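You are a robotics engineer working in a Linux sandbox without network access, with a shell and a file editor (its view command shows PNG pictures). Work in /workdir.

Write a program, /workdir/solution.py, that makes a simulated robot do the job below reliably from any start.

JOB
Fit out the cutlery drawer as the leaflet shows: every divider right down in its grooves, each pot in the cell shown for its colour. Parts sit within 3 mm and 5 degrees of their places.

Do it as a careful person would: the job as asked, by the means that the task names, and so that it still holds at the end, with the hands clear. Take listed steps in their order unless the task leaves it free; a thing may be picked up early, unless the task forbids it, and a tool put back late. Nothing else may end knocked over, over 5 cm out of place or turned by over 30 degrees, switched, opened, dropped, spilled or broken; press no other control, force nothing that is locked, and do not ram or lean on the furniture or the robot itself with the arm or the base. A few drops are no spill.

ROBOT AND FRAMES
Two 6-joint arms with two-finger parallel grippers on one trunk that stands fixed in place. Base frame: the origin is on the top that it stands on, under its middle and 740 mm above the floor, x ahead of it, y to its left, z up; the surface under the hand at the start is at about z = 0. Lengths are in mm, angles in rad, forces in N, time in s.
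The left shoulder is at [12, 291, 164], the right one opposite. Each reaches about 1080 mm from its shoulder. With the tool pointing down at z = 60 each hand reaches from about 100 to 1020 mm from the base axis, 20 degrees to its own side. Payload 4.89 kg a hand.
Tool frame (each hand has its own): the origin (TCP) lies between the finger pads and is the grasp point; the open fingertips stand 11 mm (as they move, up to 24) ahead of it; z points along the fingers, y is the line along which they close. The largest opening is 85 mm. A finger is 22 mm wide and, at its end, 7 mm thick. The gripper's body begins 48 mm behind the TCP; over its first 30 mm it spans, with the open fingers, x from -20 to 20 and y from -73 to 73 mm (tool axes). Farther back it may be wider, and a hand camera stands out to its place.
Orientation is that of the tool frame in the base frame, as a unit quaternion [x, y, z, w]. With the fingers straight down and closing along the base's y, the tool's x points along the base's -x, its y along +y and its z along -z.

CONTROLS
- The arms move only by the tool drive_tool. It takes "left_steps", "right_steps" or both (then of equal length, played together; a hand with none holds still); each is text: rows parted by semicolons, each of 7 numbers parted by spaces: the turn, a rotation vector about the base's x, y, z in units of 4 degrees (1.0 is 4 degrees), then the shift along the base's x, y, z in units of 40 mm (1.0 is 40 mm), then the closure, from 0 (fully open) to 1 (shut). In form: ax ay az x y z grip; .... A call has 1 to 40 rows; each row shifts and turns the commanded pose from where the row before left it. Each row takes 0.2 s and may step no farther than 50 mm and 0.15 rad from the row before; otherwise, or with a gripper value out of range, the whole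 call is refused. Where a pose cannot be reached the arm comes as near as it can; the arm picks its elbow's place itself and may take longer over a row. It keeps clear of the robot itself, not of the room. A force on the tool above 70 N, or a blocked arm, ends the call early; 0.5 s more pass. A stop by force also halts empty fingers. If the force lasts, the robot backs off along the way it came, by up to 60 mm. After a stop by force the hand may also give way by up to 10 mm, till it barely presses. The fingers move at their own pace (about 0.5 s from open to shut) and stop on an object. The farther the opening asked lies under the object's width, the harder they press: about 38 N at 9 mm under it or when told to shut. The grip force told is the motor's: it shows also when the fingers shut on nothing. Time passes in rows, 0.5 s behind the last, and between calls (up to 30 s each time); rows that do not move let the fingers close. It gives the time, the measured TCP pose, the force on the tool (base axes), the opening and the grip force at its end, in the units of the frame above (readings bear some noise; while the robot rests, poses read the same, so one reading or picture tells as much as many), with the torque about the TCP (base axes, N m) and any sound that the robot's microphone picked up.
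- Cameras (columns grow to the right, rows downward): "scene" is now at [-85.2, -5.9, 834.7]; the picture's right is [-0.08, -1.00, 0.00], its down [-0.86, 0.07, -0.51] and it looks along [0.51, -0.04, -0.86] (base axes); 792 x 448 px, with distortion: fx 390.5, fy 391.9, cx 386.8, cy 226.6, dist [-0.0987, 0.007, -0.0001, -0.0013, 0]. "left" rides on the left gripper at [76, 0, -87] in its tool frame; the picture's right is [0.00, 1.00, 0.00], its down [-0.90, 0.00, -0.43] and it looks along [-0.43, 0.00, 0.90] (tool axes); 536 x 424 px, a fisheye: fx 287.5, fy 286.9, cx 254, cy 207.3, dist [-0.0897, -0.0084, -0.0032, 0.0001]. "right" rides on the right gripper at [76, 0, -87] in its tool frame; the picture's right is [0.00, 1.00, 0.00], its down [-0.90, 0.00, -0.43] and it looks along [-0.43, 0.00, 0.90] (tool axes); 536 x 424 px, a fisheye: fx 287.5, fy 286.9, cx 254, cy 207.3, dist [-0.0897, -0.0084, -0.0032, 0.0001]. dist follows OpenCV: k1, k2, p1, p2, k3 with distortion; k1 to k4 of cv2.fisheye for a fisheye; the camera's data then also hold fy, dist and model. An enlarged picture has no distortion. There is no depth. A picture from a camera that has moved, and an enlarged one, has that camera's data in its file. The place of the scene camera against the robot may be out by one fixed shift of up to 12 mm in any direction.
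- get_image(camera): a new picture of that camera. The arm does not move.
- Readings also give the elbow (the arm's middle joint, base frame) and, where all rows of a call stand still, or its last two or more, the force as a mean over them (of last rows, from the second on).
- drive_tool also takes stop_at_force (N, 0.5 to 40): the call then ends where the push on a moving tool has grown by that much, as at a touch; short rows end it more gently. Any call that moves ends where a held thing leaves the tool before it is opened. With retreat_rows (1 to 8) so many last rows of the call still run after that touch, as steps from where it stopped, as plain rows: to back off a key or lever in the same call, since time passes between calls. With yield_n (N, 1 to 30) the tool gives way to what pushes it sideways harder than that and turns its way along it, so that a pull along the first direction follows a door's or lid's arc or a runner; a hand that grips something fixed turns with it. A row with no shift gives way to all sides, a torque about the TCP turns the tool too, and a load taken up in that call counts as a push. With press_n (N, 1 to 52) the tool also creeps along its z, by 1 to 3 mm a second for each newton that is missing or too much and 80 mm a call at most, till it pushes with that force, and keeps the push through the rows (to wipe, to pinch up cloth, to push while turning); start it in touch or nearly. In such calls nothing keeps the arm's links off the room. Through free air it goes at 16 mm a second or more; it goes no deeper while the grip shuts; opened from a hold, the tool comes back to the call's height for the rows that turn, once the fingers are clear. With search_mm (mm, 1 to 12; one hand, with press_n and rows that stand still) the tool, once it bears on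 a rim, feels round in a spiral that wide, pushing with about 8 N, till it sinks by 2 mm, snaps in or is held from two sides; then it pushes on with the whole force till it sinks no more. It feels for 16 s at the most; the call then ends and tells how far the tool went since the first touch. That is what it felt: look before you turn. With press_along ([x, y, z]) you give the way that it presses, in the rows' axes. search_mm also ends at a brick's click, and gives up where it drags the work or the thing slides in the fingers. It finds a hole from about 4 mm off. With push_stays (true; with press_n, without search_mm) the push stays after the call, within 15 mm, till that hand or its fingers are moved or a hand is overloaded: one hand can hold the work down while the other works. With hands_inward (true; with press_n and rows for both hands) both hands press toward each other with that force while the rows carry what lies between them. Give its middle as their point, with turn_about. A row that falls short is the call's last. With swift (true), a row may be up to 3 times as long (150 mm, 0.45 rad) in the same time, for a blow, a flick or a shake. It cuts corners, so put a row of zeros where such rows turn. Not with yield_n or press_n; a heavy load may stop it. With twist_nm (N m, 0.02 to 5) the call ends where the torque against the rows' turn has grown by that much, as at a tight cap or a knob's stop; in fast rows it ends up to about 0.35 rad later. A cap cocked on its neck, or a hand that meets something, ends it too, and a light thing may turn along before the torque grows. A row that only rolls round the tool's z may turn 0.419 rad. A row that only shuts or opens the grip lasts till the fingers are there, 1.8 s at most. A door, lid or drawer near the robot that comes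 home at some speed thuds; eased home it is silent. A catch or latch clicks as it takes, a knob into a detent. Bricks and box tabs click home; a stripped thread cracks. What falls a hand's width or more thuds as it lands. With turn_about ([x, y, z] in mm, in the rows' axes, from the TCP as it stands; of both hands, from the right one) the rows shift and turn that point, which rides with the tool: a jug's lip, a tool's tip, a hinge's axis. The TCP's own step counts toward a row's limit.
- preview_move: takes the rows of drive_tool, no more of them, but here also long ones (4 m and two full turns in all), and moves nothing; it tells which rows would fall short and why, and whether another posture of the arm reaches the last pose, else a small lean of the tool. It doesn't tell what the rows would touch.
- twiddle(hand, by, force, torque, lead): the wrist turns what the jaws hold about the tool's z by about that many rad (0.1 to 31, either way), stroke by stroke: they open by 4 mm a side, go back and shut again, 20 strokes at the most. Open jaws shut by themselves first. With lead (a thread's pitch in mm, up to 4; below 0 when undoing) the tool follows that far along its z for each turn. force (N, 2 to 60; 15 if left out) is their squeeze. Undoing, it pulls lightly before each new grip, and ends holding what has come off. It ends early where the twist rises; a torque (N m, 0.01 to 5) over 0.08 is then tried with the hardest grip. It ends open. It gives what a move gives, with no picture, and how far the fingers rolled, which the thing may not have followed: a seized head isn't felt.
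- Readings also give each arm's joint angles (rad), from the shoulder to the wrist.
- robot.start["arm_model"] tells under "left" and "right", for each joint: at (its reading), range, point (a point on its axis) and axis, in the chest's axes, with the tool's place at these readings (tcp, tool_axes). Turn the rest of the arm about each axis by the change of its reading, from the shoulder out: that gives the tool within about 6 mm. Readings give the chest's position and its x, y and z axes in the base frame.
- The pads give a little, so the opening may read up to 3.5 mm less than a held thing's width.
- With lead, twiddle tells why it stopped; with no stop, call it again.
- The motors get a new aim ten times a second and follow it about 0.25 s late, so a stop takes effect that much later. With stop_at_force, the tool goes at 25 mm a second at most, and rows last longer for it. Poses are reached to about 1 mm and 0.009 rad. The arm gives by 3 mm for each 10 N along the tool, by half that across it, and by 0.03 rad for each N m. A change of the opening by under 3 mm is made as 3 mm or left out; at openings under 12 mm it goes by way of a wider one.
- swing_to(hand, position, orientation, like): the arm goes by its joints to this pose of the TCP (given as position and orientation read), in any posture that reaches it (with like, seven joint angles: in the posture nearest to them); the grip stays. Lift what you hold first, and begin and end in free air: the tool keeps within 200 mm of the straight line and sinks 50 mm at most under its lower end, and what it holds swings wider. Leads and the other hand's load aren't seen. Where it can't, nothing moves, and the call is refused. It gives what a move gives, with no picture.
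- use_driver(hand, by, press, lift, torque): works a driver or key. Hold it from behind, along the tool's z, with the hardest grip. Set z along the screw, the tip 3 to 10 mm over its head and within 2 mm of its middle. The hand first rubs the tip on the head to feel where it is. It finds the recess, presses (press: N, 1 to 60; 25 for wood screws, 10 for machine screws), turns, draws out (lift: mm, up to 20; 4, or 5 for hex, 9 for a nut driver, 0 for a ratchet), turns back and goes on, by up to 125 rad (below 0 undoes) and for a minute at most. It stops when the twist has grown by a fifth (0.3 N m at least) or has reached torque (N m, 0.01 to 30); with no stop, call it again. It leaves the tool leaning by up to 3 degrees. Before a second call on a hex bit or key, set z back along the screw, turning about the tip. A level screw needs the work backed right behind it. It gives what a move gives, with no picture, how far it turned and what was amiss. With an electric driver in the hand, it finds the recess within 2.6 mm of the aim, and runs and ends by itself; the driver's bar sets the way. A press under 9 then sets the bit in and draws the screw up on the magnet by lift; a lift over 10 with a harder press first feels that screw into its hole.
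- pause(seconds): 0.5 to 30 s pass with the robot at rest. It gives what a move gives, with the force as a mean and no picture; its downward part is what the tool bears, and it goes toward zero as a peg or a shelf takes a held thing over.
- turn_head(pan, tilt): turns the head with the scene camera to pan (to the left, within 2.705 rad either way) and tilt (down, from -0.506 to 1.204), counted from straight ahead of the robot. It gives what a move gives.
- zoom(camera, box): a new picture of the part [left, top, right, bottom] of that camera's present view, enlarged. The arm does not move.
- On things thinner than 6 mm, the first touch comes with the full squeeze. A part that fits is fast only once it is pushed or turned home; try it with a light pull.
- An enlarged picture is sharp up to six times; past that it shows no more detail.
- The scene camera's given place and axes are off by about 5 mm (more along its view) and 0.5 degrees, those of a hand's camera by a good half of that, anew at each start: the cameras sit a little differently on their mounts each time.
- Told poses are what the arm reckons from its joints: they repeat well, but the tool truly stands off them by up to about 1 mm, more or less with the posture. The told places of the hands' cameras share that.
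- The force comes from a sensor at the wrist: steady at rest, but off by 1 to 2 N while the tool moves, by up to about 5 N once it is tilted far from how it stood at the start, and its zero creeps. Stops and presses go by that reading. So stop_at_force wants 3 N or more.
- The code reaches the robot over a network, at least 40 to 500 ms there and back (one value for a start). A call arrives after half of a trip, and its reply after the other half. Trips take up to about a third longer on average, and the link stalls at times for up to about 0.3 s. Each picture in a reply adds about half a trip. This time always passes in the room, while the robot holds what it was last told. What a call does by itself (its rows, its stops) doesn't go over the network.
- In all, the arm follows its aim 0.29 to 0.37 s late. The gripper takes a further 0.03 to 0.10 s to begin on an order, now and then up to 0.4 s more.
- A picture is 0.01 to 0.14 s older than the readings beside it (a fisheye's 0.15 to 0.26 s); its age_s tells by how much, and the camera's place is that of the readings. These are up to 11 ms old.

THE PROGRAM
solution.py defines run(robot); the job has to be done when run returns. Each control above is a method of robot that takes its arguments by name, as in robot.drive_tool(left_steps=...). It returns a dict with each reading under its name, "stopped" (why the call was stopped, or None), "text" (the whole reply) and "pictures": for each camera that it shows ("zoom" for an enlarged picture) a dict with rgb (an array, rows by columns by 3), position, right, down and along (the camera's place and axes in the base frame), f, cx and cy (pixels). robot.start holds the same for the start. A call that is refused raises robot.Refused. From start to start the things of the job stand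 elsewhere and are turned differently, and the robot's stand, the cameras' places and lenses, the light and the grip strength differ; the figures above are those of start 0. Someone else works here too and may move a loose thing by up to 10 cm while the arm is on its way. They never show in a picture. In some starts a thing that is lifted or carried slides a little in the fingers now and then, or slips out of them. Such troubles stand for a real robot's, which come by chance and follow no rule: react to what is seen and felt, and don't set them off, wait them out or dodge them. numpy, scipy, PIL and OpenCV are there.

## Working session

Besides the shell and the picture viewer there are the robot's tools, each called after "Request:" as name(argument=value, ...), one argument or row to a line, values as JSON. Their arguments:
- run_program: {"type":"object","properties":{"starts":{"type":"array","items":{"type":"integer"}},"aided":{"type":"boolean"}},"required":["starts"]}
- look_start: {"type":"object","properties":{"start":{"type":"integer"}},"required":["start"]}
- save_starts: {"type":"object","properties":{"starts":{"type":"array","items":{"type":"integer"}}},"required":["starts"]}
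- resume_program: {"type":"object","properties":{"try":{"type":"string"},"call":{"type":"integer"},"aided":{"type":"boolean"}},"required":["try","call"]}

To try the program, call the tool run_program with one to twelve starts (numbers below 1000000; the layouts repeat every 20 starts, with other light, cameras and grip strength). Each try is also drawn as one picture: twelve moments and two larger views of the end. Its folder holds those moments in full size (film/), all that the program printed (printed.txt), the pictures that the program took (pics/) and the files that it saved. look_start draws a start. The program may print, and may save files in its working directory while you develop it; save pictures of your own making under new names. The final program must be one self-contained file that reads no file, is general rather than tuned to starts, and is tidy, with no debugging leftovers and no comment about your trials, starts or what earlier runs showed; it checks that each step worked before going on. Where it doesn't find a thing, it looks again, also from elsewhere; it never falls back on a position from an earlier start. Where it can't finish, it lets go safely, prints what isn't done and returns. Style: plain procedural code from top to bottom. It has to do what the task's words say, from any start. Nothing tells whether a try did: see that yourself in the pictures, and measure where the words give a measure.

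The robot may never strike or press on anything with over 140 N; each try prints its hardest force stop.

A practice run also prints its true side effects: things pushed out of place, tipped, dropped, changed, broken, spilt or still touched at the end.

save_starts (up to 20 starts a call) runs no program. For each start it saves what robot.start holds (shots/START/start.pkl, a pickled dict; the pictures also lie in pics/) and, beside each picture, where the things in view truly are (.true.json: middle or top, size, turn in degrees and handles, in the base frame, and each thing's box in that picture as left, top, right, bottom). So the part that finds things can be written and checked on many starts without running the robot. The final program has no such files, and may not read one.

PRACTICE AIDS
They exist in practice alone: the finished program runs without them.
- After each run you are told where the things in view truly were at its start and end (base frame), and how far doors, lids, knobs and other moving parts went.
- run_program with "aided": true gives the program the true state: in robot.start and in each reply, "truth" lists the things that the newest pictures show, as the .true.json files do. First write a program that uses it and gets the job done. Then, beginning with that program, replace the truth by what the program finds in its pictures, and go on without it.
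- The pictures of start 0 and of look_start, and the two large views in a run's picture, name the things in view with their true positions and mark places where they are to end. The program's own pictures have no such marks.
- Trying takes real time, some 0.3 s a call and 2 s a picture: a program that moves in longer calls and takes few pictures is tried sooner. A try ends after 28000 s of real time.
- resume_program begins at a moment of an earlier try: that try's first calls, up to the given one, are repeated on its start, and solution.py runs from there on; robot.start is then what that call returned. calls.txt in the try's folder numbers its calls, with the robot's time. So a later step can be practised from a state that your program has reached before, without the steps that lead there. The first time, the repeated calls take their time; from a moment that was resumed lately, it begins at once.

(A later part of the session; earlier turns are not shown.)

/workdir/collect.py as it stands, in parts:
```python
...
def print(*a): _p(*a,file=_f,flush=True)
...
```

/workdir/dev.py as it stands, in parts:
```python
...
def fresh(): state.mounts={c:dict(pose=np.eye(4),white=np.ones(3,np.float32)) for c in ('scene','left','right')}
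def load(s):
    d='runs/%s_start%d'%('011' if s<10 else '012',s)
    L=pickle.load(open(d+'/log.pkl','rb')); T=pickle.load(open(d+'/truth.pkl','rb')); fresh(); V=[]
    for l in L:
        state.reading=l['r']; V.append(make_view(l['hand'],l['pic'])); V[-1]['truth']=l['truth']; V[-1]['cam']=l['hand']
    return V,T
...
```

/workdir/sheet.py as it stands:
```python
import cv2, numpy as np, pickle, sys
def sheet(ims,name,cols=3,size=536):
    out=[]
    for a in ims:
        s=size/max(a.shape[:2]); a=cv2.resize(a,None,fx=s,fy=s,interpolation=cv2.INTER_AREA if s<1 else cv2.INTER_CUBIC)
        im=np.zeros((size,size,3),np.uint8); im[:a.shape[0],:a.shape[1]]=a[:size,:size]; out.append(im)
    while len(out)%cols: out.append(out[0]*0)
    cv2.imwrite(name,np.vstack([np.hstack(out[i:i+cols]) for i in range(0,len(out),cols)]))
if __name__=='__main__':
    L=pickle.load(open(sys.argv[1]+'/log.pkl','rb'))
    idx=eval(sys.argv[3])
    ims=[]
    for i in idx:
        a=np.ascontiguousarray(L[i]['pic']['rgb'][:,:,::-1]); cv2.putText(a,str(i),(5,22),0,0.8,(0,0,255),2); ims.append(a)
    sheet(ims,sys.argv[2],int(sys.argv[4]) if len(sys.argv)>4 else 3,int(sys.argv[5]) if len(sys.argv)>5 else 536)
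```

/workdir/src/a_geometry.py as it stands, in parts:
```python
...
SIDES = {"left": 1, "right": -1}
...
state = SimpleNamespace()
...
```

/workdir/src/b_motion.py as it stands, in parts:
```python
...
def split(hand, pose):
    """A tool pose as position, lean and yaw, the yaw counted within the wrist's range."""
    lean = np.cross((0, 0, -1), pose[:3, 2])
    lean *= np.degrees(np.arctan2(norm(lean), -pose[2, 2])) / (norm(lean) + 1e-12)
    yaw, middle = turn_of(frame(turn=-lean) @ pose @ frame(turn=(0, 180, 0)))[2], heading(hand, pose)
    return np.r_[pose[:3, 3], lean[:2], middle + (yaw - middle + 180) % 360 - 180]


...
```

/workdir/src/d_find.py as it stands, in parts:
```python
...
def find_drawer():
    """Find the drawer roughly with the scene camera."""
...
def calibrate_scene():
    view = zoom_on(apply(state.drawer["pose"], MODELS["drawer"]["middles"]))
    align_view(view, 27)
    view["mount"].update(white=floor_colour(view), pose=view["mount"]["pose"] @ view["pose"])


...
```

```bash
cd /workdir && sed -n 1,290p src/f_job.py
```

```text
# ---------------------------------------------------------------- choosing a grip

def seating_grips(kind):
    """Ways to hold a part for seating it: the tool's pose in the part's frame, the width held and a cost."""
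    length, width, height = SIZES[kind]
    ways = [(0, width, 0), (90, length, 0.5)] if "pot" in kind else [(0, width, 0)]
    shifts = {"cross divider": (-30, 30, -52, 52), "lengthwise divider": (0, -15, 15, 35, -62)}.get(kind, (0, -10, 10))
    depths = (20, 13) if "pot" in kind else (30, 22, 14, 7)
    leans = (0, -15, 15) if length > 100 else (0, -15, 15, -28, 28, -40, 40)
    return [{"kind": kind, "width": across,
             "cost": cost + abs(lean) / 8 + abs(shift) / 20 + (depths[0] - depth) / 8,
             "pose": frame((0, 0, height / 2 - depth), (0, 0, yaw)) @ frame((shift, 0, 0), (0, 180 + lean, 0))
             @ frame((0, 0, -fingertip(across)), (0, 0, roll))}
            for (yaw, across, cost), shift, depth, lean, roll in product(ways, shifts, depths, leans, (0, 180))]


def other_grips(part):
    """Ways to pick up a part by any two opposite faces; they cost more where the pads hold less."""
    kind = part["kind"]
    pad = np.array(list(product(np.linspace(-9, 9, 4), [0], np.arange(-29, 0, 2))))
    palm = np.array(list(product(range(-20, 21, 10), [0], [-48])))
    grips = []
    for turn in CUBE_TURNS:
        half = abs(turn[:3, :3].T) @ SIZES[kind] / 2
        if half[1] > 38 or (part["pose"] @ turn)[2, 2] > -0.3:
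            continue
        on_opening = ("pot" in kind) * abs(turn[:3, 1]) @ (0, 1, 4)
        shifts = np.linspace(-1, 1, 2 * int(half[0] / 12) + 1) * (half[0] - 9)
        depths = [depth for depth in (5, 8.5, 14, 22, 30) if depth < 2 * half[2]]
        for shift, depth, lean in product(shifts, depths, range(-45, 46, 15)):
            tip = frame((shift, 0, depth - half[2]), (0, lean, 0))
            held = apply(tip, pad)[(abs(apply(tip, pad)) < half).all(1)]
            slant = np.degrees(np.arccos(-(part["pose"] @ turn @ tip)[2, 2].clip(-1, 1)))
            if len(held) >= 8 and slant < 55 and not (abs(apply(tip, palm)) < half).all(1).any():
                lever = norm((part["pose"] @ turn)[:2, :3] @ held.mean(0))
                grips.append({"kind": kind, "width": 2 * half[1],
                              "cost": HANDOVER_COST + 24 / len(held) + (lever / 45) ** 2 + slant / 25 + on_opening,
                              "pose": turn @ tip @ frame((0, 0, -fingertip(2 * half[1])))})
    return grips


def around(part):
    """All known things but this part."""
    return fixtures() + [other for other in state.loose if other is not part]


def clearance(tool, openings, things, ground=BOARD_TOP):
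    """The least gap between the gripper, at a pose and at these openings, and the things or the ground."""
    boxes = np.vstack([gripper_boxes(opening) for opening in openings])
    points = np.vstack([apply(thing["pose"], MODELS[thing["kind"]]["middles"]) for thing in things])
    points = points[norm(points - tool[:3, 3], axis=1) < 150]
    corners = apply(tool, points_in(boxes))
    corners = corners[corners[:, 2] < 170]
    depths = [depth_inside(points, tool, boxes), ground - corners[:, 2], behind_leaflet(corners)]
    depths += [depth_inside(corners, thing["pose"], hull(thing["kind"])) for thing in things]
    return -np.concatenate(depths).max(initial=-30)


def pick_options(part):
    """The best grips that have room at a part, each with the opening to come with and a cost."""
    ground = min(BOARD_TOP, apply(part["pose"], points_in(hull(part["kind"])))[:, 2].min()) - 1
    options = []
    for grip in sorted(seating_grips(part["kind"]) + other_grips(part), key=lambda grip: grip["cost"]):
        tool = part["pose"] @ grip["pose"]
        if tool[2, 2] > -0.55 or sum(option["cost"] < grip["cost"] for option in options) > 24:
            continue
        costs = {}
        for opening in np.minimum(85, grip["width"] + np.array([18, 10, 4])):
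            gap = clearance(tool, (opening, grip["width"]), around(part), ground)
            if gap > 0:
                costs[opening] = 12 / (opening - grip["width"]) + max(0, 4 - gap) / 2
            if gap > 4:
                break
        if costs:
            opening = min(costs, key=costs.get)
            failures = sum(norm((tool - failed["tool"])[:3, 3]) < 22 and abs(tool[:3, 1] @ failed["tool"][:3, 1]) > 0.9
                           for failed in state.failed)
            options.append({"part": part, "grip": grip, "tool": tool, "opening": opening,
                            "cost": grip["cost"] + costs[opening] + 3 * failures})
    return options


def seats(grip, place):
    """The poses in the drawer at which a part in this grip can be seated, each with the tool's pose."""
    fall = POT_FALL * ("pot" in grip["kind"])
    for same in SYMMETRIES[grip["kind"]][:2]:
        tool = seated_at(place)["pose"] @ same @ grip["pose"]
        if tool[2, 2] < -0.7 and clearance(raised(tool, fall), [grip["width"] + 8], fixtures()) > 1:
            yield place["pose"] @ same, tool


def seat_target(hand, grip, place, way=()):
    """The pose in the drawer at which a hand, after that way, can seat a part in this grip; None if it can't."""
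    start = split(hand, [tool_pose(hand), *way][-1])[5]
    for target, tool in sorted(seats(grip, place), key=lambda seat: abs(split(hand, seat[1])[5] - start)):
        if reachable(hand, *way, raised(tool, 80), tool):
            return target
    return None


def gripper_gap(*grips):
    """The least gap between two grippers at one part while they come, shut, open and go."""
    bodies = []
    for grip in grips:
        boxes = np.vstack([gripper_boxes(grip["width"] + play) for play in (0, 18)])
        bodies.append((grip["pose"], points_in(boxes, 4), boxes - [(0, 0, 120), (0, 0, 0)]))
    return -max(depth_inside(apply(pose, points), other, swept).max()
                for (pose, points, _), (other, _, swept) in permutations(bodies))


def handover_plans(giver, grip, place):
    """Ways for the other hand to take over a part so as to seat it: both grips and the part's pose as they meet."""
    taker, pairs = other_hand(giver), []
    for same, second in product(SYMMETRIES[grip["kind"]], seating_grips(grip["kind"])):
        first = dict(grip, pose=same @ grip["pose"])
        angle = np.degrees(np.arccos(np.clip(first["pose"][:3, 2] @ second["pose"][:3, 2], -1, 1)))
        pairs += [(second["cost"] + max(0, angle - 100) / 20, first, second)] * int(angle > 55)
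    roomy = ((first, second) for _, first, second in sorted(pairs, key=lambda pair: pair[0])
             if gripper_gap(first, second) > 6
             and any(abs(wrist_turn(taker, tool)) < 160 for _, tool in seats(second, place)))
    for turn, (first, second) in product(((0, -15, 0), (0, -15, 28), (0, -15, -28), (0, -45, 0)), islice(roomy, 6)):
        giving, taking = first["pose"][:3, 2], second["pose"][:3, 2]
        facing = Rotation.align_vectors([(0, SIDES[taker], 0), (0, 0, -1)],
                                        [giving - taking, giving + taking - 0.05 * second["pose"][:3, 0]], (np.inf, 1))[0]
        meeting = frame(state.drawer["pose"][:3, 3] + (50, 0, 200), turn) @ frame(turn=facing.as_rotvec(degrees=True))
        if max(abs(wrist_turn(giver, meeting @ first["pose"])), abs(wrist_turn(taker, meeting @ second["pose"]))) < 150:
            yield first, second, meeting


def choose_pick(parts, places):
    """The hand, the option and the place for the best way to get one of these parts seated; None if there is none."""
    options = [option for part in parts for option in pick_options(part)]
    for hand in hands_for(parts[0]["pose"][:3, 3]):
        use(hand)
        for option in sorted(options, key=lambda option: option["cost"] + abs(wrist_turn(hand, option["tool"])) / 300
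                             + norm((option["part"]["pose"] - state.drawer["pose"])[:3, 3]) / 80
                             - 3 * option["part"]["merit"])[:30]:
            grip, tool = option["grip"], option["tool"]
            place = next(place for place in places if place["kind"] == grip["kind"])
            way = (approach(tool, 95), tool, at_height(tool, TRAVEL_HEIGHT))
            if reachable(hand, *way) and (seat_target(hand, grip, place, way) is not None
                                          or grip["cost"] > HANDOVER_COST and any(handover_plans(hand, grip, place))):
                note("grip", round(option["cost"], 1), hand, grip["width"], option["opening"], twist_of(inv(upright_tool((0, 0, 0), 0)) @ grip["pose"]), things=[option["part"]])
                return hand, option, place
    return None


# ---------------------------------------------------------------- taking a part

def close_on(hand, tool, grip):
    """Bring the open fingers to a pose and shut them on a part there."""
    kind, opening = grip["kind"], opening_of(hand)
    if feel_to(hand, approach(tool, 50), 8, 10):
        feel_to(hand, tool, 5, 3)
    if norm((tool - tool_pose(hand))[:3, 3]) > 3.5:
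        move(hand, approach(tool_pose(hand), 50))
        raise Mishap(f"the fingers met something beside a {kind}")
    set_opening(hand, grip["width"] - (4 if "pot" in kind else 10))
    if abs(opening_of(hand) - grip["width"]) > 2.5:
        note("width", opening_of(hand))
        set_opening(hand, opening)
        move(hand, approach(tool, 60))
        raise Mishap(f"the fingers did not close on a {kind}")


def take(hand, option):
    """Check from close by that a part is where it was seen, grip it and lift it."""
    part, grip = option["part"], option["grip"]
    kind, others, upness = part["kind"], around(part), abs(part["pose"][2, :3])
    state.astray = part["pose"][:3, 3]
    state.failed.append(option)
    state.loose = [other for other in state.loose if other is not part]
    travel(hand, approach(option["tool"], 95))
    set_opening(hand, option["opening"])
    view = look(hand)
    guesses = [frame((x, y, 0)) @ part["pose"] for x, y in product(range(-6, 7, 2), repeat=2)]
    seen = best_fit([view], kind, guesses, (*(2 - 1.5 * upness), *(0.4 + 1.6 * upness)), 2, others, 2)
    note("close look", colour_match([view], seen, others), twist_of(inv(part["pose"]) @ seen["pose"]), things=[seen], views=[view])
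    if seen["support"] < 0.45 or colour_match([view], seen, others) < 0.3:
        if len(failures_at(part["pose"])) == 1:
            raise Mishap(f"a {kind} is no longer where it was seen")
        seen = part  # found here anew, from three sides
    close_on(hand, seen["pose"] @ grip["pose"], grip)
    state.failed.pop()
    state.held[hand] = dict(grip, origin=seen["pose"])
    if not feel_to(hand, raised(tool_pose(hand), 25), 20):
        state.failed.append(option)
        release(hand)
        raise Mishap(f"a {kind} is stuck")
    state.astray = None


def release(hand):
    grip = state.held.pop(hand)
    set_opening(hand, grip["width"] + 14)
    move(hand, approach(tool_pose(hand), 50), 15)


def put_down(hand):
    """Set the held part down where it was taken, or else where the hand is."""
    grip = state.held[hand]
    with suppress(Mishap):
        use(hand)
        travel(hand, raised(grip["origin"] @ grip["pose"], 60))
    with suppress(Mishap):
        if hand in state.held:
            feel_to(hand, at_height(tool_pose(hand), 15))
            state.astray = tool_pose(hand)[:3, 3] if state.astray is None else state.astray
            release(hand)


def slid_poses(tool, grip):
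    """Poses of a held part that has slid or swung between the pads, and how far a fit may stray from them."""
    pitches = np.arange(-4, 5) * 250 / SIZES[grip["kind"]][0]
    guesses = np.array(variations(tool, range(-14, 15, 2), [0], range(-6, 17, 2), [0], pitches, [0])) @ inv(grip["pose"])
    across = abs(grip["pose"][:3, 1]) > 0.5
    return guesses, np.r_[np.where(across, 0.3, 4), np.where(across, 3, 0.15)]


def hand_over(giver, place):
    """Pass the held part to the other hand, unless a close look calls for another plan; give who holds it."""
    kind, taker = place["kind"], other_hand(giver)
    for first, second, meeting in islice(handover_plans(giver, state.held[giver], place), 12):
        if reachable(giver, meeting @ first["pose"]):
            travel(giver, meeting @ first["pose"])
            if reachable(taker, approach(meeting @ second["pose"], 110), meeting @ second["pose"]):
                break
    else:
        raise Mishap(f"a {kind} cannot be passed to the other hand")
    set_opening(taker, second["width"] + 18)
    travel(taker, approach(meeting @ second["pose"], 110))
    views = [look(giver), look(taker), zoom_on(apply(meeting, points_in(hull(kind))), 25)]
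    guesses, spread = slid_poses(tool_pose(giver), first)
    seen = best_way_up(views, kind, guesses, spread + 1.5, [])
    note("meeting", twist_of(inv(meeting) @ seen["pose"]), twist_of(first["pose"]), twist_of(second["pose"]), things=[seen], views=views)
    if seen["support"] < 0.4:
        raise Mishap(f"the held {kind} could not be made out")
    origin = first["origin"] @ state.held[giver]["pose"] @ inv(tool_pose(giver)) @ seen["pose"]
    state.held[giver] = dict(first, pose=inv(seen["pose"]) @ tool_pose(giver), origin=origin)
    tool = seen["pose"] @ second["pose"]
    if norm(turn_of(inv(meeting) @ seen["pose"])) > 30 or gripper_gap(state.held[giver], second) < 3:
        use(giver)
        return giver
    close_on(taker, tool, second)
    upright = frame(origin[:3, 3] * (1, 1, 0) + (0, 0, 45), (0, 0, turn_of(seated_at(place)["pose"])[2]))
    state.held[taker] = dict(second, origin=upright)
    release(giver)
    use(taker)
    note("handed", kind, views=[look("scene")])
    return taker


def shift_to_room(part):
    """The level shift that gives a part the most room round it; one that leans slides best along its prop."""
    def gaps(points):
        return np.min([-depth_inside(points, other["pose"], hull(other["kind"])) for other in around(part)], axis=0)

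    def worth(shift):
        way = shift / norm(shift)
        gain = np.sqrt(gaps(above + shift).clip(0, 35)).mean() - np.sqrt(gaps(above).clip(0, 35)).mean()
        in_vain = sum(failed["way"] @ way > 0.3 for failed in failures_at(pose) if "way" in failed)
        return gain * (0.1 if is_aslant(part) and abs(way @ level) < 0.99 * norm(level) else 1) - 10 * in_vain

    pose = part["pose"]
    body = apply(pose, points_in(hull(part["kind"]) * 0.96, 7)) + (0, 0, 2)
    above = body * (1, 1, 0) + (0, 0, body[:, 2].max() + 20)
    level = pose[:3, abs(pose[2, :3]).argmin()] * (1, 1, 0)
    shifts = [apply(frame(turn=(0, 0, yaw)), length * level / norm(level))
              for yaw, length in product(range(0, 360, 10), (15, 30, 45, 60)) if length < 60 or yaw % 180 == 0]
    shifts = [shift for shift in shifts if behind_leaflet(body + shift).max() < 0
              and min(gaps(body + share * shift).min() for share in (0.3, 0.6, 1)) > min(0, gaps(body).min()) - 1.5]
    return max(shifts or [np.array([-15, 0, 0])], key=worth)


def nudge(part):
    """Slide a part that leaves the fingers no room: pushed from behind if there is room there, else by its top."""
    def room(tool):
        return min(clearance(frame(share * shift) @ tool, [0], around(part)) for share in (0, 0.5, 1))

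    pose, size, shift = part["pose"], np.array(SIZES[part["kind"]]), shift_to_room(part)
    way, tip = shift / norm(shift), frame((0, 0, -fingertip(0)))
    yaws = np.degrees(np.arctan2(way[1], way[0])) + np.arange(0, 360, 45)
    behind = pose[:3, 3] - way * (0.5 / max(abs(way @ pose[:3, :3]) / size) + 18) - (0, 0, 2)
    pushes = [frame(behind + np.cross((0, 0, aside), way), lean * way) @ upright_tool((0, 0, 0), yaw) @ tip
              for aside, lean, yaw in product((0, -8, 8), (0, -15, 15, -30, 30), yaws[::2])]
    up = abs(pose[2, :3]).argmax()
    spots = np.array(list(product((0, -0.25, 0.25), repeat=3)))
    spots[:, up] = 0.5 * np.sign(pose[2, up])
```

```bash
cd /workdir && sed -n 290,530p src/f_job.py
```

```text
    spots[:, up] = 0.5 * np.sign(pose[2, up])
    drags = [upright_tool(top, yaw) @ tip for top, yaw in product(apply(pose, spots * size), yaws)]
    plans = [(tool, True) for tool in pushes if room(tool) > 2 and clearance(tool, [0], [part]) > 1]
    plans += [(tool, False) for tool in sorted(drags, key=lambda tool: -min(5, room(tool)))]
    hand = hands_for(pose[:3, 3])[0]
    use(hand)
    state.astray, state.loose = pose[:3, 3], [other for other in state.loose if other is not part]
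    for tool, from_behind in plans:
        if reachable(hand, approach(tool, 70), tool, frame(shift) @ tool):
            note("nudge", shift, from_behind, room(tool), twist_of(tool @ inv(upright_tool((0, 0, 0), 0))), things=[part])
            state.failed.append({"part": part, "tool": tool, "way": way})
            set_opening(hand, 0)
            travel(hand, approach(tool, 70))
            if from_behind and feel_to(hand, tool, 5, 3):
                feel_to(hand, frame(shift + 8 * way) @ tool, 8, 4)
            elif not from_behind and not feel_to(hand, raised(tool, -6), 5, 3):
                move(hand, frame(shift) @ tool_pose(hand), 3, press_n=7)
            move(hand, approach(tool_pose(hand), 70))
            return


# ---------------------------------------------------------------- fitting a part

def track_drawer(views, others):
    """Follow the drawer, which stands loose and may have been moved."""
    pose, others, shifts = state.drawer["pose"], fixtures()[1:] + others, range(-8, 9, 4)
    spread = (3, 3, 0.05, 0.01, 0.01, 1)
    seen = best_fit(views, "drawer", variations(pose, shifts, shifts, [0], [0], [0], (-1.5, 0, 1.5)), spread, 2.5, others, 1)
    if seen["support"] < 0.55:
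        pose = sweep([*views, look("scene")], "drawer", pose @ frame(turn=(0, 0, -90)), 130, 4)[0][1]
        seen = best_fit(views, "drawer", variations(pose, shifts, shifts, [0], [0], [0], (-1.5, 0, 1.5)), spread, 2.5)
        note("drawer moved", things=[seen], views=views)
    if seen["support"] < 0.4:
        raise Mishap("the drawer could not be made out")
    state.drawer["pose"] = level_pose(seen["pose"])


def align_on_fixtures(views, others):
    for view in views:
        refine([view], fixtures(), [(view, np.eye(4), (1, 1, 1, 0.1, 0.1, 0.1))], (2, 1.2), others)


def drawer_views(hand, part):
    """Views of a part in or over the drawer, each aligned on the drawer.

    The hand's own camera and the scene camera both look along a lengthwise divider, so the
    other hand's camera looks at that from the side.
    """
    views = [look(hand), zoom_on(apply(part["pose"], MODELS[part["kind"]]["middles"]), 35)]
    if part["kind"] == "lengthwise divider":
        other = other_hand(hand)
        station = frame((30, 290 * SIDES[other], 215), (-38 * SIDES[other], 0, 0)) @ upright_tool((0, 0, 0), 0)
        views.append(look_from(other, state.drawer["pose"] @ station))
    track_drawer(views, [part])
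    align_on_fixtures(views, [part])
    return views


def measure_held(hand):
    """Where the held part hangs, as seen against the drawer."""
    grip, part = state.held[hand], held_part(hand)
    views = drawer_views(hand, part)
    note("drawer seen", [round(rated([view], state.drawer, fixtures()[1:] + [part])["support"], 2) for view in views], *[twist_of(v["pose"]) for v in views])
    offset = eye_of(views[0]) @ inv(views[0]["pose"]) @ inv(eye_of(views[0]))
    tool = inv(offset) @ tool_pose(hand)
    seen = best_fit(views, part["kind"], *slid_poses(tool, grip), 2, fixtures())
    if "pot" in part["kind"]:
        rolls = np.array(variations(seen["pose"] @ grip["pose"], [0], (-1, 0, 1), [0], range(-6, 7, 2), (-2, 0, 2), [0]))
        rolled = best_fit(views, part["kind"], rolls @ inv(grip["pose"]), (2, 2, 3, 2, 2, 1), 2, fixtures())
        note("rolled", seen["support"], rolled["support"], twist_of(inv(seen["pose"]) @ rolled["pose"]))
        seen = rolled if rolled["support"] > seen["support"] + 0.04 else seen
    note("held", [round(rated([view], seen, fixtures())["support"], 2) for view in views], twist_of(inv(tool @ inv(grip["pose"])) @ seen["pose"]), things=[seen], views=views, hand=hand)
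    if seen["support"] < 0.4:
        raise Mishap(f"the held {part['kind']} could not be made out")
    state.held[hand] = dict(grip, pose=inv(seen["pose"]) @ tool)
    return seen["pose"]


def insert(hand, target):
    """Lower the held part into the drawer; where it meets something, lift it, look and aim anew."""
    grip = state.held[hand]
    kind = grip["kind"]
    travel(hand, raised(state.drawer["pose"] @ target, 95) @ grip["pose"])
    feel_to(hand, raised(tool_pose(hand), -17))
    for aside, force in ((0, 5), (0, 7), (0.6, 9), (-0.6, 9), (1.2, 9), (-1.2, 9), (0, 12)):
        hold = inv(measure_held(hand)) @ tool_pose(hand)
        seat = state.drawer["pose"] @ target @ frame((0, aside, 0)) @ hold
        rim = raised(seat, WALL_HEIGHT + 4)
        move(hand, at_height(rim, tool_pose(hand)[2, 3]))
        feel_to(hand, rim)
        settle(hand, rim, SIZES[kind][0] / 2)
        note("settled", twist_of(inv(rim) @ tool_pose(hand)))
        feel_to(hand, at_height(tool_pose(hand), seat[2, 3] - 4), force)
        short_by = tool_pose(hand)[2, 3] - seat[2, 3]
        note("lowered", round(short_by, 1), twist_of(inv(rim) @ at_height(tool_pose(hand), rim[2, 3])), state.reading[hand + "_contact_force"], state.reading[hand + "_wrist_torque"])
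        if short_by < (POT_FALL if "pot" in kind else 3):
            return
        move(hand, at_height(tool_pose(hand), rim[2, 3] + 15), 10)
    state.astray = seat[:3, 3]
    raise Mishap(f"a {kind} does not go into its place")


# ---------------------------------------------------------------- checking

def judge(views, place):
    """Whether the views show a part right down in a place, and the best fit of one at any height there."""
    kind, target = place["kind"], seated_at(place)["pose"]
    others = [state.drawer] + [seated_at(other) for other in state.places if other["filled"] and other is not place]
    pitches = np.arange(-3, 4) * 250 / SIZES[kind][0]
    seen = best_fit(views, kind, variations(target, [0], [0], range(0, 61, 2), [0], pitches, [0]),
                    (1.5, 1, 3, 1, 2, 1), 2, others, 4)
    down = best_fit(views, kind, variations(target, (-1, 0, 1), (-1, 0, 1), [0], [0], [0], [0]),
                    (1, 1, 0.2, 0.2, 0.05, 1), 1.2, others, 2)
    note("seated", "%.2f %.2f %.2f" % (down["support"], seen["support"], colour_match(views, down, others)), kind, twist_of(inv(target) @ seen["pose"]))
    return down["support"] > max(0.55, seen["support"] - 0.06) and colour_match(views, down, others) > 0.5, seen


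def press_down(hand, place):
    """Press on the top of a part in its place; tell whether it is felt to be right down."""
    length, width, height = SIZES[place["kind"]]
    gaps = []
    for along in (-0.36, 0.36) if length > 100 else (0,):
        top, opening = seated_at(place)["pose"] @ frame((along * length, 0, height / 2)), max(0, width - 15)
        tools = [top @ upright_tool((0, 0, fingertip(opening)), yaw) for yaw in (0, 180)]
        tool = min(tools, key=lambda tool: abs(split(hand, tool)[5] - heading(hand, tool)))
        travel(hand, raised(tool, 70))
        set_opening(hand, opening)
        feel_to(hand, raised(tool, -7), 12)
        gaps.append(tool_pose(hand)[2, 3] - tool[2, 3])
        move(hand, raised(tool, 70))
    note("pressed", np.round(gaps, 1))
    return -4.5 < min(gaps) and max(gaps) < 1.5


def confirm(hand, place):
    """Check that a part sits in its place, by sight and in doubt by touch."""
    state.astray = seated_at(place)["pose"][:3, 3]
    travel(hand, upright_tool(state.astray + (0, 0, 145), split(hand, tool_pose(hand))[5]))
    views = drawer_views(hand, seated_at(place))
    is_down, seen = judge(views, place)
    note("inspect", twist_of(inv(seated_at(place)["pose"]) @ seen["pose"]), things=[seen], views=views)
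    if not is_down and not (seen["support"] > 0.5 and press_down(hand, place)):
        raise Mishap(f"a {place['kind']} does not sit in its place")
    place["filled"], state.astray = True, None


def check_all(hand):
    """Look over the whole drawer once more, and check again each part that is in doubt."""
    use(hand)
    set_opening(hand, 85)
    views = [look_from(hand, state.drawer["pose"] @ upright_tool(position, yaw)) for position, yaw in STATIONS]
    track_drawer(views, [])
    align_on_fixtures(views, [])
    note("final", views=views)
    for place in [place for place in state.places if not judge(views, place)[0]]:
        place["filled"] = False
        confirm(hand, place)


# ---------------------------------------------------------------- the job

def in_the_way(part):
    """Whether a loose part lies in or on the drawer, or aslant on something else."""
    corners = apply(inv(state.drawer["pose"]) @ part["pose"], points_in(hull(part["kind"]), 5))
    return (abs(corners[:, :2]) < (125, 155)).all(1).any() or is_aslant(part)


def fill_one(places):
    """Take one part to one of these places."""
    wanted = sorted({place["kind"] for place in places})
    if state.astray is not None or not best_merit(state.loose, wanted):
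        find_loose(wanted)
    parts = [part for part in state.loose if part["kind"] in wanted]
    parts = [part for part in parts if in_the_way(part)] or parts
    choice = choose_pick(parts, places)
    if not choice:
        nudge(parts[0])
        raise Mishap(f"a {parts[0]['kind']} left the fingers no room")
    hand, option, place = choice
    take(hand, option)
    for _ in range(4):
        target = seat_target(hand, state.held[hand], place)
        if target is not None:
            insert(hand, target)
            release(hand)
            confirm(hand, place)
            return
        hand = hand_over(hand, place)
    raise Mishap(f"a {place['kind']} could not be turned upright")


def get_ready():
    """Find the drawer, read the leaflet and correct the cameras' places."""
    for hand in SIDES:
        park(hand)
    find_drawer()
    calibrate_scene()
    state.places = read_leaflet()
    for hand in ("right", "left"):
        use(hand)
        calibrate_hand(hand)
    park("left")
    calibrate_scene()


def fit_out():
    """Fill the places in the order of the leaflet's steps, starting afresh after each mishap."""
    mishaps = 0
    while mishaps < 8:
        try:
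            empty = [place for place in state.places if not place["filled"]]
            if not empty:
                check_all(state.hand)
                return
            fill_one([place for place in empty if place["step"] == empty[0]["step"]])
            mishaps = 0
        except (Mishap, state.robot.Refused) as mishap:
            print(f"Trying again: {mishap}.")
            note("mishap", mishap, views=[look("scene")])
            mishaps += 1
            for hand in list(state.held):
                put_down(hand)
    raise Unfinished("too many attempts failed in a row")


def run(robot):
    vars(state).update(robot=robot, reading=robot.start, closure=dict.fromkeys(SIDES, 0), hand="left",
                       held={}, places=[], loose=[], failed=[], astray=None,
                       mounts={camera: {"pose": np.eye(4), "white": np.ones(3)} for camera in ("scene", *SIDES)})
    try:
        get_ready()
        fit_out()
        print("The drawer is fitted out.")
    except (Mishap, Unfinished, robot.Refused) as reason:
        missing = [place["kind"] for place in state.places if not place["filled"]]
        print(f"Not done: {reason}. Still to fit: {', '.join(missing) or 'not known'}.")
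    for hand in SIDES:
        with suppress(Mishap, robot.Refused):
            park(hand)
```

```bash
cd /workdir && ls runs | tr '\n' ' '; ls runs/036_start12 runs/036_start12/pics | head -60; cat runs/036_start12/pics/010_zoom.json; grep -h "plan" runs/03*/log.txt | head -50
```

```text
002_start0 003_start0 004_start0 005_start0 006_start0 007_start1 007_start2 007_start3 007_start6 008_start1 008_start2 008_start3 008_start6 009_start1 010_start18 010_start2 010_start3 010_start6 010_start7 011_start0 011_start1 011_start2 011_start3 011_start4 011_start5 011_start6 011_start7 011_start8 011_start9 012_start10 012_start11 012_start12 012_start13 012_start14 012_start15 012_start16 012_start17 012_start18 012_start19 013_start15 014_start15 015_start0 015_start15 015_start7 016_start0 016_start15 016_start7 017_start0 017_start15 017_start7 018_start21 018_start22 018_start23 018_start24 018_start25 018_start26 018_start28 018_start29 018_start30 018_start31 018_start32 018_start38 021_start26 021_start29 021_start31 021_start40 021_start41 021_start42 021_start43 021_start44 021_start45 021_start46 021_start47 021_start48 022_start0 022_start1 022_start2 022_start3 022_start4 022_start5 022_start6 022_start7 022_start8 022_start9 023_start0 023_start1 023_start2 023_start3 024_start2 025_start0 026_start0 027_start1 028_start10 028_start2 028_start4 028_start5 028_start6 028_start7 028_start8 028_start9 029_start10 030_start10 031_start10 032_start8 033_start8 034_start100 034_start101 034_start102 034_start103 034_start104 034_start105 034_start106 034_start107 034_start108 034_start109 035_start104 036_start104 036_start11 036_start12 036_start13 036_start14 036_start15 036_start16 036_start17 runs/036_start12:
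calls.txt
film
film.png
log.txt
notes.pkl
pics
printed.txt
solution.py
state0043.pkl
state0045.pkl
state0084.pkl
state0095.pkl
state0108.pkl
state0110.pkl
state0143.pkl
state0176.pkl
state0217.pkl
state0219.pkl
state0230.pkl
state0243.pkl
state0251.pkl
state0265.pkl
state0273.pkl
state0287.pkl
state0288.pkl
state0334.pkl
state0345.pkl
state0358.pkl
state0360.pkl
state0392.pkl
state0424.pkl
state0450.pkl
state0491.pkl
state0504.pkl
state0517.pkl
state0530.pkl
state0543.pkl
state0557.pkl
state0558.pkl
state0562.pkl
state0575.pkl
state0588.pkl
state0601.pkl
state0614.pkl
state0627.pkl
state0640.pkl
state0654.pkl
state0656.pkl
state0661.pkl
state0675.pkl
state0688.pkl
state0701.pkl
state0714.pkl
state0727.pkl
state0740.pkl
state0754.pkl
state0755.pkl
state0763.pkl
state0777.pkl
{"position": [-87.1, -2.5, 832.7], "right": [-0.0329, -0.9995, 0.0], "down": [-0.8748, 0.0288, -0.4836], "along": [0.4834, -0.0159, -0.8753], "f": 686.4, "cx": 453.5, "cy": 463.7, "age_s": 0.021}[0] plan t=8 call 8 cpu 8: 0.5987769961357117 [ 0.98 -0.98  0.98 -0.98] [0.94 0.02 0.94 0.94]
[0] plan t=8 call 8 cpu 8: 0.5979880094528198 [ 0.98 -0.98  0.98 -0.98] [0.94 0.02 0.94 0.94]
[0] plan t=9 call 9 cpu 7: 0.7270506024360657 [ 0.98 -0.8   0.98 -0.8 ] [1.   0.03 1.   1.  ]
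[0] plan t=10 call 10 cpu 8: 0.5561618208885193 [-0.98  0.98 -0.98 -0.98] [0.02 0.96 0.97 0.02]
[0] plan t=10 call 9 cpu 8: 0.6795588135719299 [ 0.98 -0.98  0.98 -0.98] [1.   0.02 1.   1.  ]
[0] plan t=8 call 8 cpu 8: 0.6812190413475037 [ 0.98 -0.98  0.98 -0.98] [1.   0.06 1.   1.  ]
[0] plan t=9 call 8 cpu 8: 0.6584873199462891 [ 0.98 -0.98  0.98 -0.98] [1.   0.02 1.   1.  ]
[0] plan t=11 call 10 cpu 7: 0.7127975821495056 [ 0.98 -0.7   0.98 -0.67] [1.  0.1 1.  1. ]
[0] plan t=10 call 9 cpu 8: 0.6495853066444397 [ 0.98 -0.98  0.98 -0.98] [0.96 0.02 0.96 0.97]
```

View /workdir/runs/036_start12/pics/010_zoom.png

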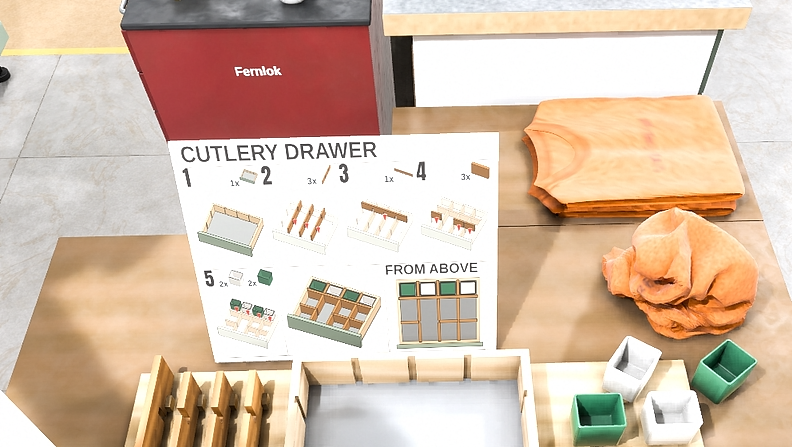

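```bash
cd /workdir && head -14 runs/036_start12/calls.txt | cut -c1-150; ls runs/036_start12/pics | head -24 | tr '\n' ' '; echo; head -12 runs/034_start101/calls.txt | cut -c1-150;  ls runs/034_start101/pics | head -24 | tr '\n' ' '; echo; for r in runs/*; do if grep -q "plan" $r/log.txt 2>/dev/null; then echo -n "$(basename $r):$(grep -c ' plan ' $r/log.txt) "; fi; done
```

```text
1 1.2 s drive_tool
2 5.8 s drive_tool
3 7.0 s drive_tool
4 10.2 s drive_tool
5 10.4 s get_image
6 12.5 s zoom
7 13.4 s zoom
8 14.7 s get_image
9 15.0 s zoom
10 19.0 s zoom
11 19.3 s preview_move
12 25.9 s drive_tool
13 26.0 s get_image
14 26.2 s preview_move
000_left.json 000_left.png 000_right.json 000_right.png 000_scene.json 000_scene.png 006_scene.json 006_scene.png 007_zoom.json 007_zoom.png 008_zoom.json 008_zoom.png 009_scene.json 009_scene.png 010_zoom.json 010_zoom.png 011_zoom.json 011_zoom.png 015_right.json 015_right.png 018_right.json 018_right.png 022_right.json 022_right.png 
1 1.1 s drive_tool
2 6.4 s drive_tool
3 7.5 s drive_tool
4 9.9 s drive_tool
5 9.9 s get_image
6 12.1 s zoom
7 12.9 s zoom
8 14.1 s get_image
9 14.2 s zoom
10 17.9 s zoom
11 18.0 s preview_move
12 24.1 s drive_tool
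000_left.json 000_left.png 000_right.json 000_right.png 000_scene.json 000_scene.png 006_scene.json 006_scene.png 007_zoom.json 007_zoom.png 008_zoom.json 008_zoom.png 009_scene.json 009_scene.png 010_zoom.json 010_zoom.png 011_zoom.json 011_zoom.png 015_right.json 015_right.png 018_right.json 018_right.png 022_right.json 022_right.png 
015_start0:1 015_start15:1 015_start7:1 016_start0:1 016_start15:1 016_start7:1 017_start0:1 017_start15:1 017_start7:1 018_start21:1 018_start22:1 018_start23:1 018_start24:1 018_start25:1 018_start28:1 018_start29:1 018_start30:1 018_start31:1 018_start32:1 018_start38:1 021_start26:1 021_start29:1 021_start31:1 021_start40:1 021_start41:1 021_start42:1 021_start43:1 021_start44:1 021_start45:1 021_start46:1 021_start47:1 021_start48:1 022_start0:1 022_start1:1 022_start2:1 022_start3:1 022_start4:1 022_start5:1 022_start6:1 022_start7:1 022_start8:1 022_start9:1 023_start0:1 023_start1:1 023_start2:1 023_start3:1 028_start10:1 028_start2:1 028_start4:1 028_start5:1 028_start6:1 028_start7:1 028_start8:1 028_start9:1 035_start104:1 036_start104:1 036_start11:1 036_start12:1 036_start13:1 036_start14:1 036_start15:1 036_start16:1 036_start17:1 
```

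```bash
cd /workdir && cat > t24.py <<'EOF'
from dev import *
import json, os
from PIL import Image
def pic(path):
    d=json.load(open(path+'.json')); d['rgb']=np.array(Image.open(path+'.png').convert('RGB')); return d
class Mock:
    def __init__(s,d,names): s.d=d; s.names=list(names)
    def get_image(s,camera): return {'pictures':{camera:pic(s.d+s.names.pop(0))}}
    def zoom(s,camera,box): return {'pictures':{'zoom':pic(s.d+s.names.pop(0))}}
def parked():
    state.reading={h+k:v for h in SIDES for k,v in (('_position',[560,650*SIDES[h],370]),('_orientation',[0,1,0,0]),('_width',85))}
if __name__=='__main__':
    out={}
    for r in sorted(glob.glob('runs/0[1-9]*'),reverse=True):
        s=int(r.split('start')[1]); d=r+'/pics/'
        names=sorted(os.path.basename(f)[:-4] for f in glob.glob(d+'*.png') if not os.path.basename(f).startswith('000'))[:6]
        if s in out or [n[4:] for n in names]!=['scene','zoom','zoom','scene','zoom','zoom']: continue
        fresh(); parked(); state.places=[]; state.robot=Mock(d,names)
        try:
            find_drawer(); calibrate_scene()
        except Exception as e: print(r,e); continue
        out[s]=(d,names,dict(state.drawer),dict(state.mounts['scene']))
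    pickle.dump(out,open('leaf.pkl','wb')); print(sorted(out))
EOF
export OMP_NUM_THREADS=1 OPENBLAS_NUM_THREADS=1; time python t24.py
```

```text
[0, 1, 2, 3, 4, 5, 6, 7, 8, 9, 10, 11, 12, 13, 14, 15, 16, 17, 21, 22, 23, 24, 25, 26, 28, 29, 30, 31, 32, 38, 40, 41, 42, 43, 44, 45, 46, 47, 48, 100, 101, 102, 103, 104, 105, 106, 107, 108, 109]
real	2m35.460s
user	2m28.743s
sys	0m6.205s
```

```bash
cd /workdir && cat > t25.py <<'EOF'
from t24 import *
L=pickle.load(open('leaf.pkl','rb'))
ims=[]
for s,(d,names,D,M) in sorted(L.items()):
    p=pic(d+names[5]); im=cv2.resize(p['rgb'][:,:,::-1],(264,int(264*p['rgb'].shape[0]/p['rgb'].shape[1])),interpolation=cv2.INTER_AREA)
    c=np.zeros((170,264,3),np.uint8); c[:min(170,im.shape[0])]=im[:170]
    cv2.putText(c,str(s),(3,15),0,0.5,(255,0,255),2); ims.append(c)
while len(ims)%7: ims.append(ims[0]*0)
cv2.imwrite('v/a.png',np.vstack([np.hstack(ims[i:i+7]) for i in range(0,len(ims),7)]))
EOF
python t25.py
```

```text
(no output)
```

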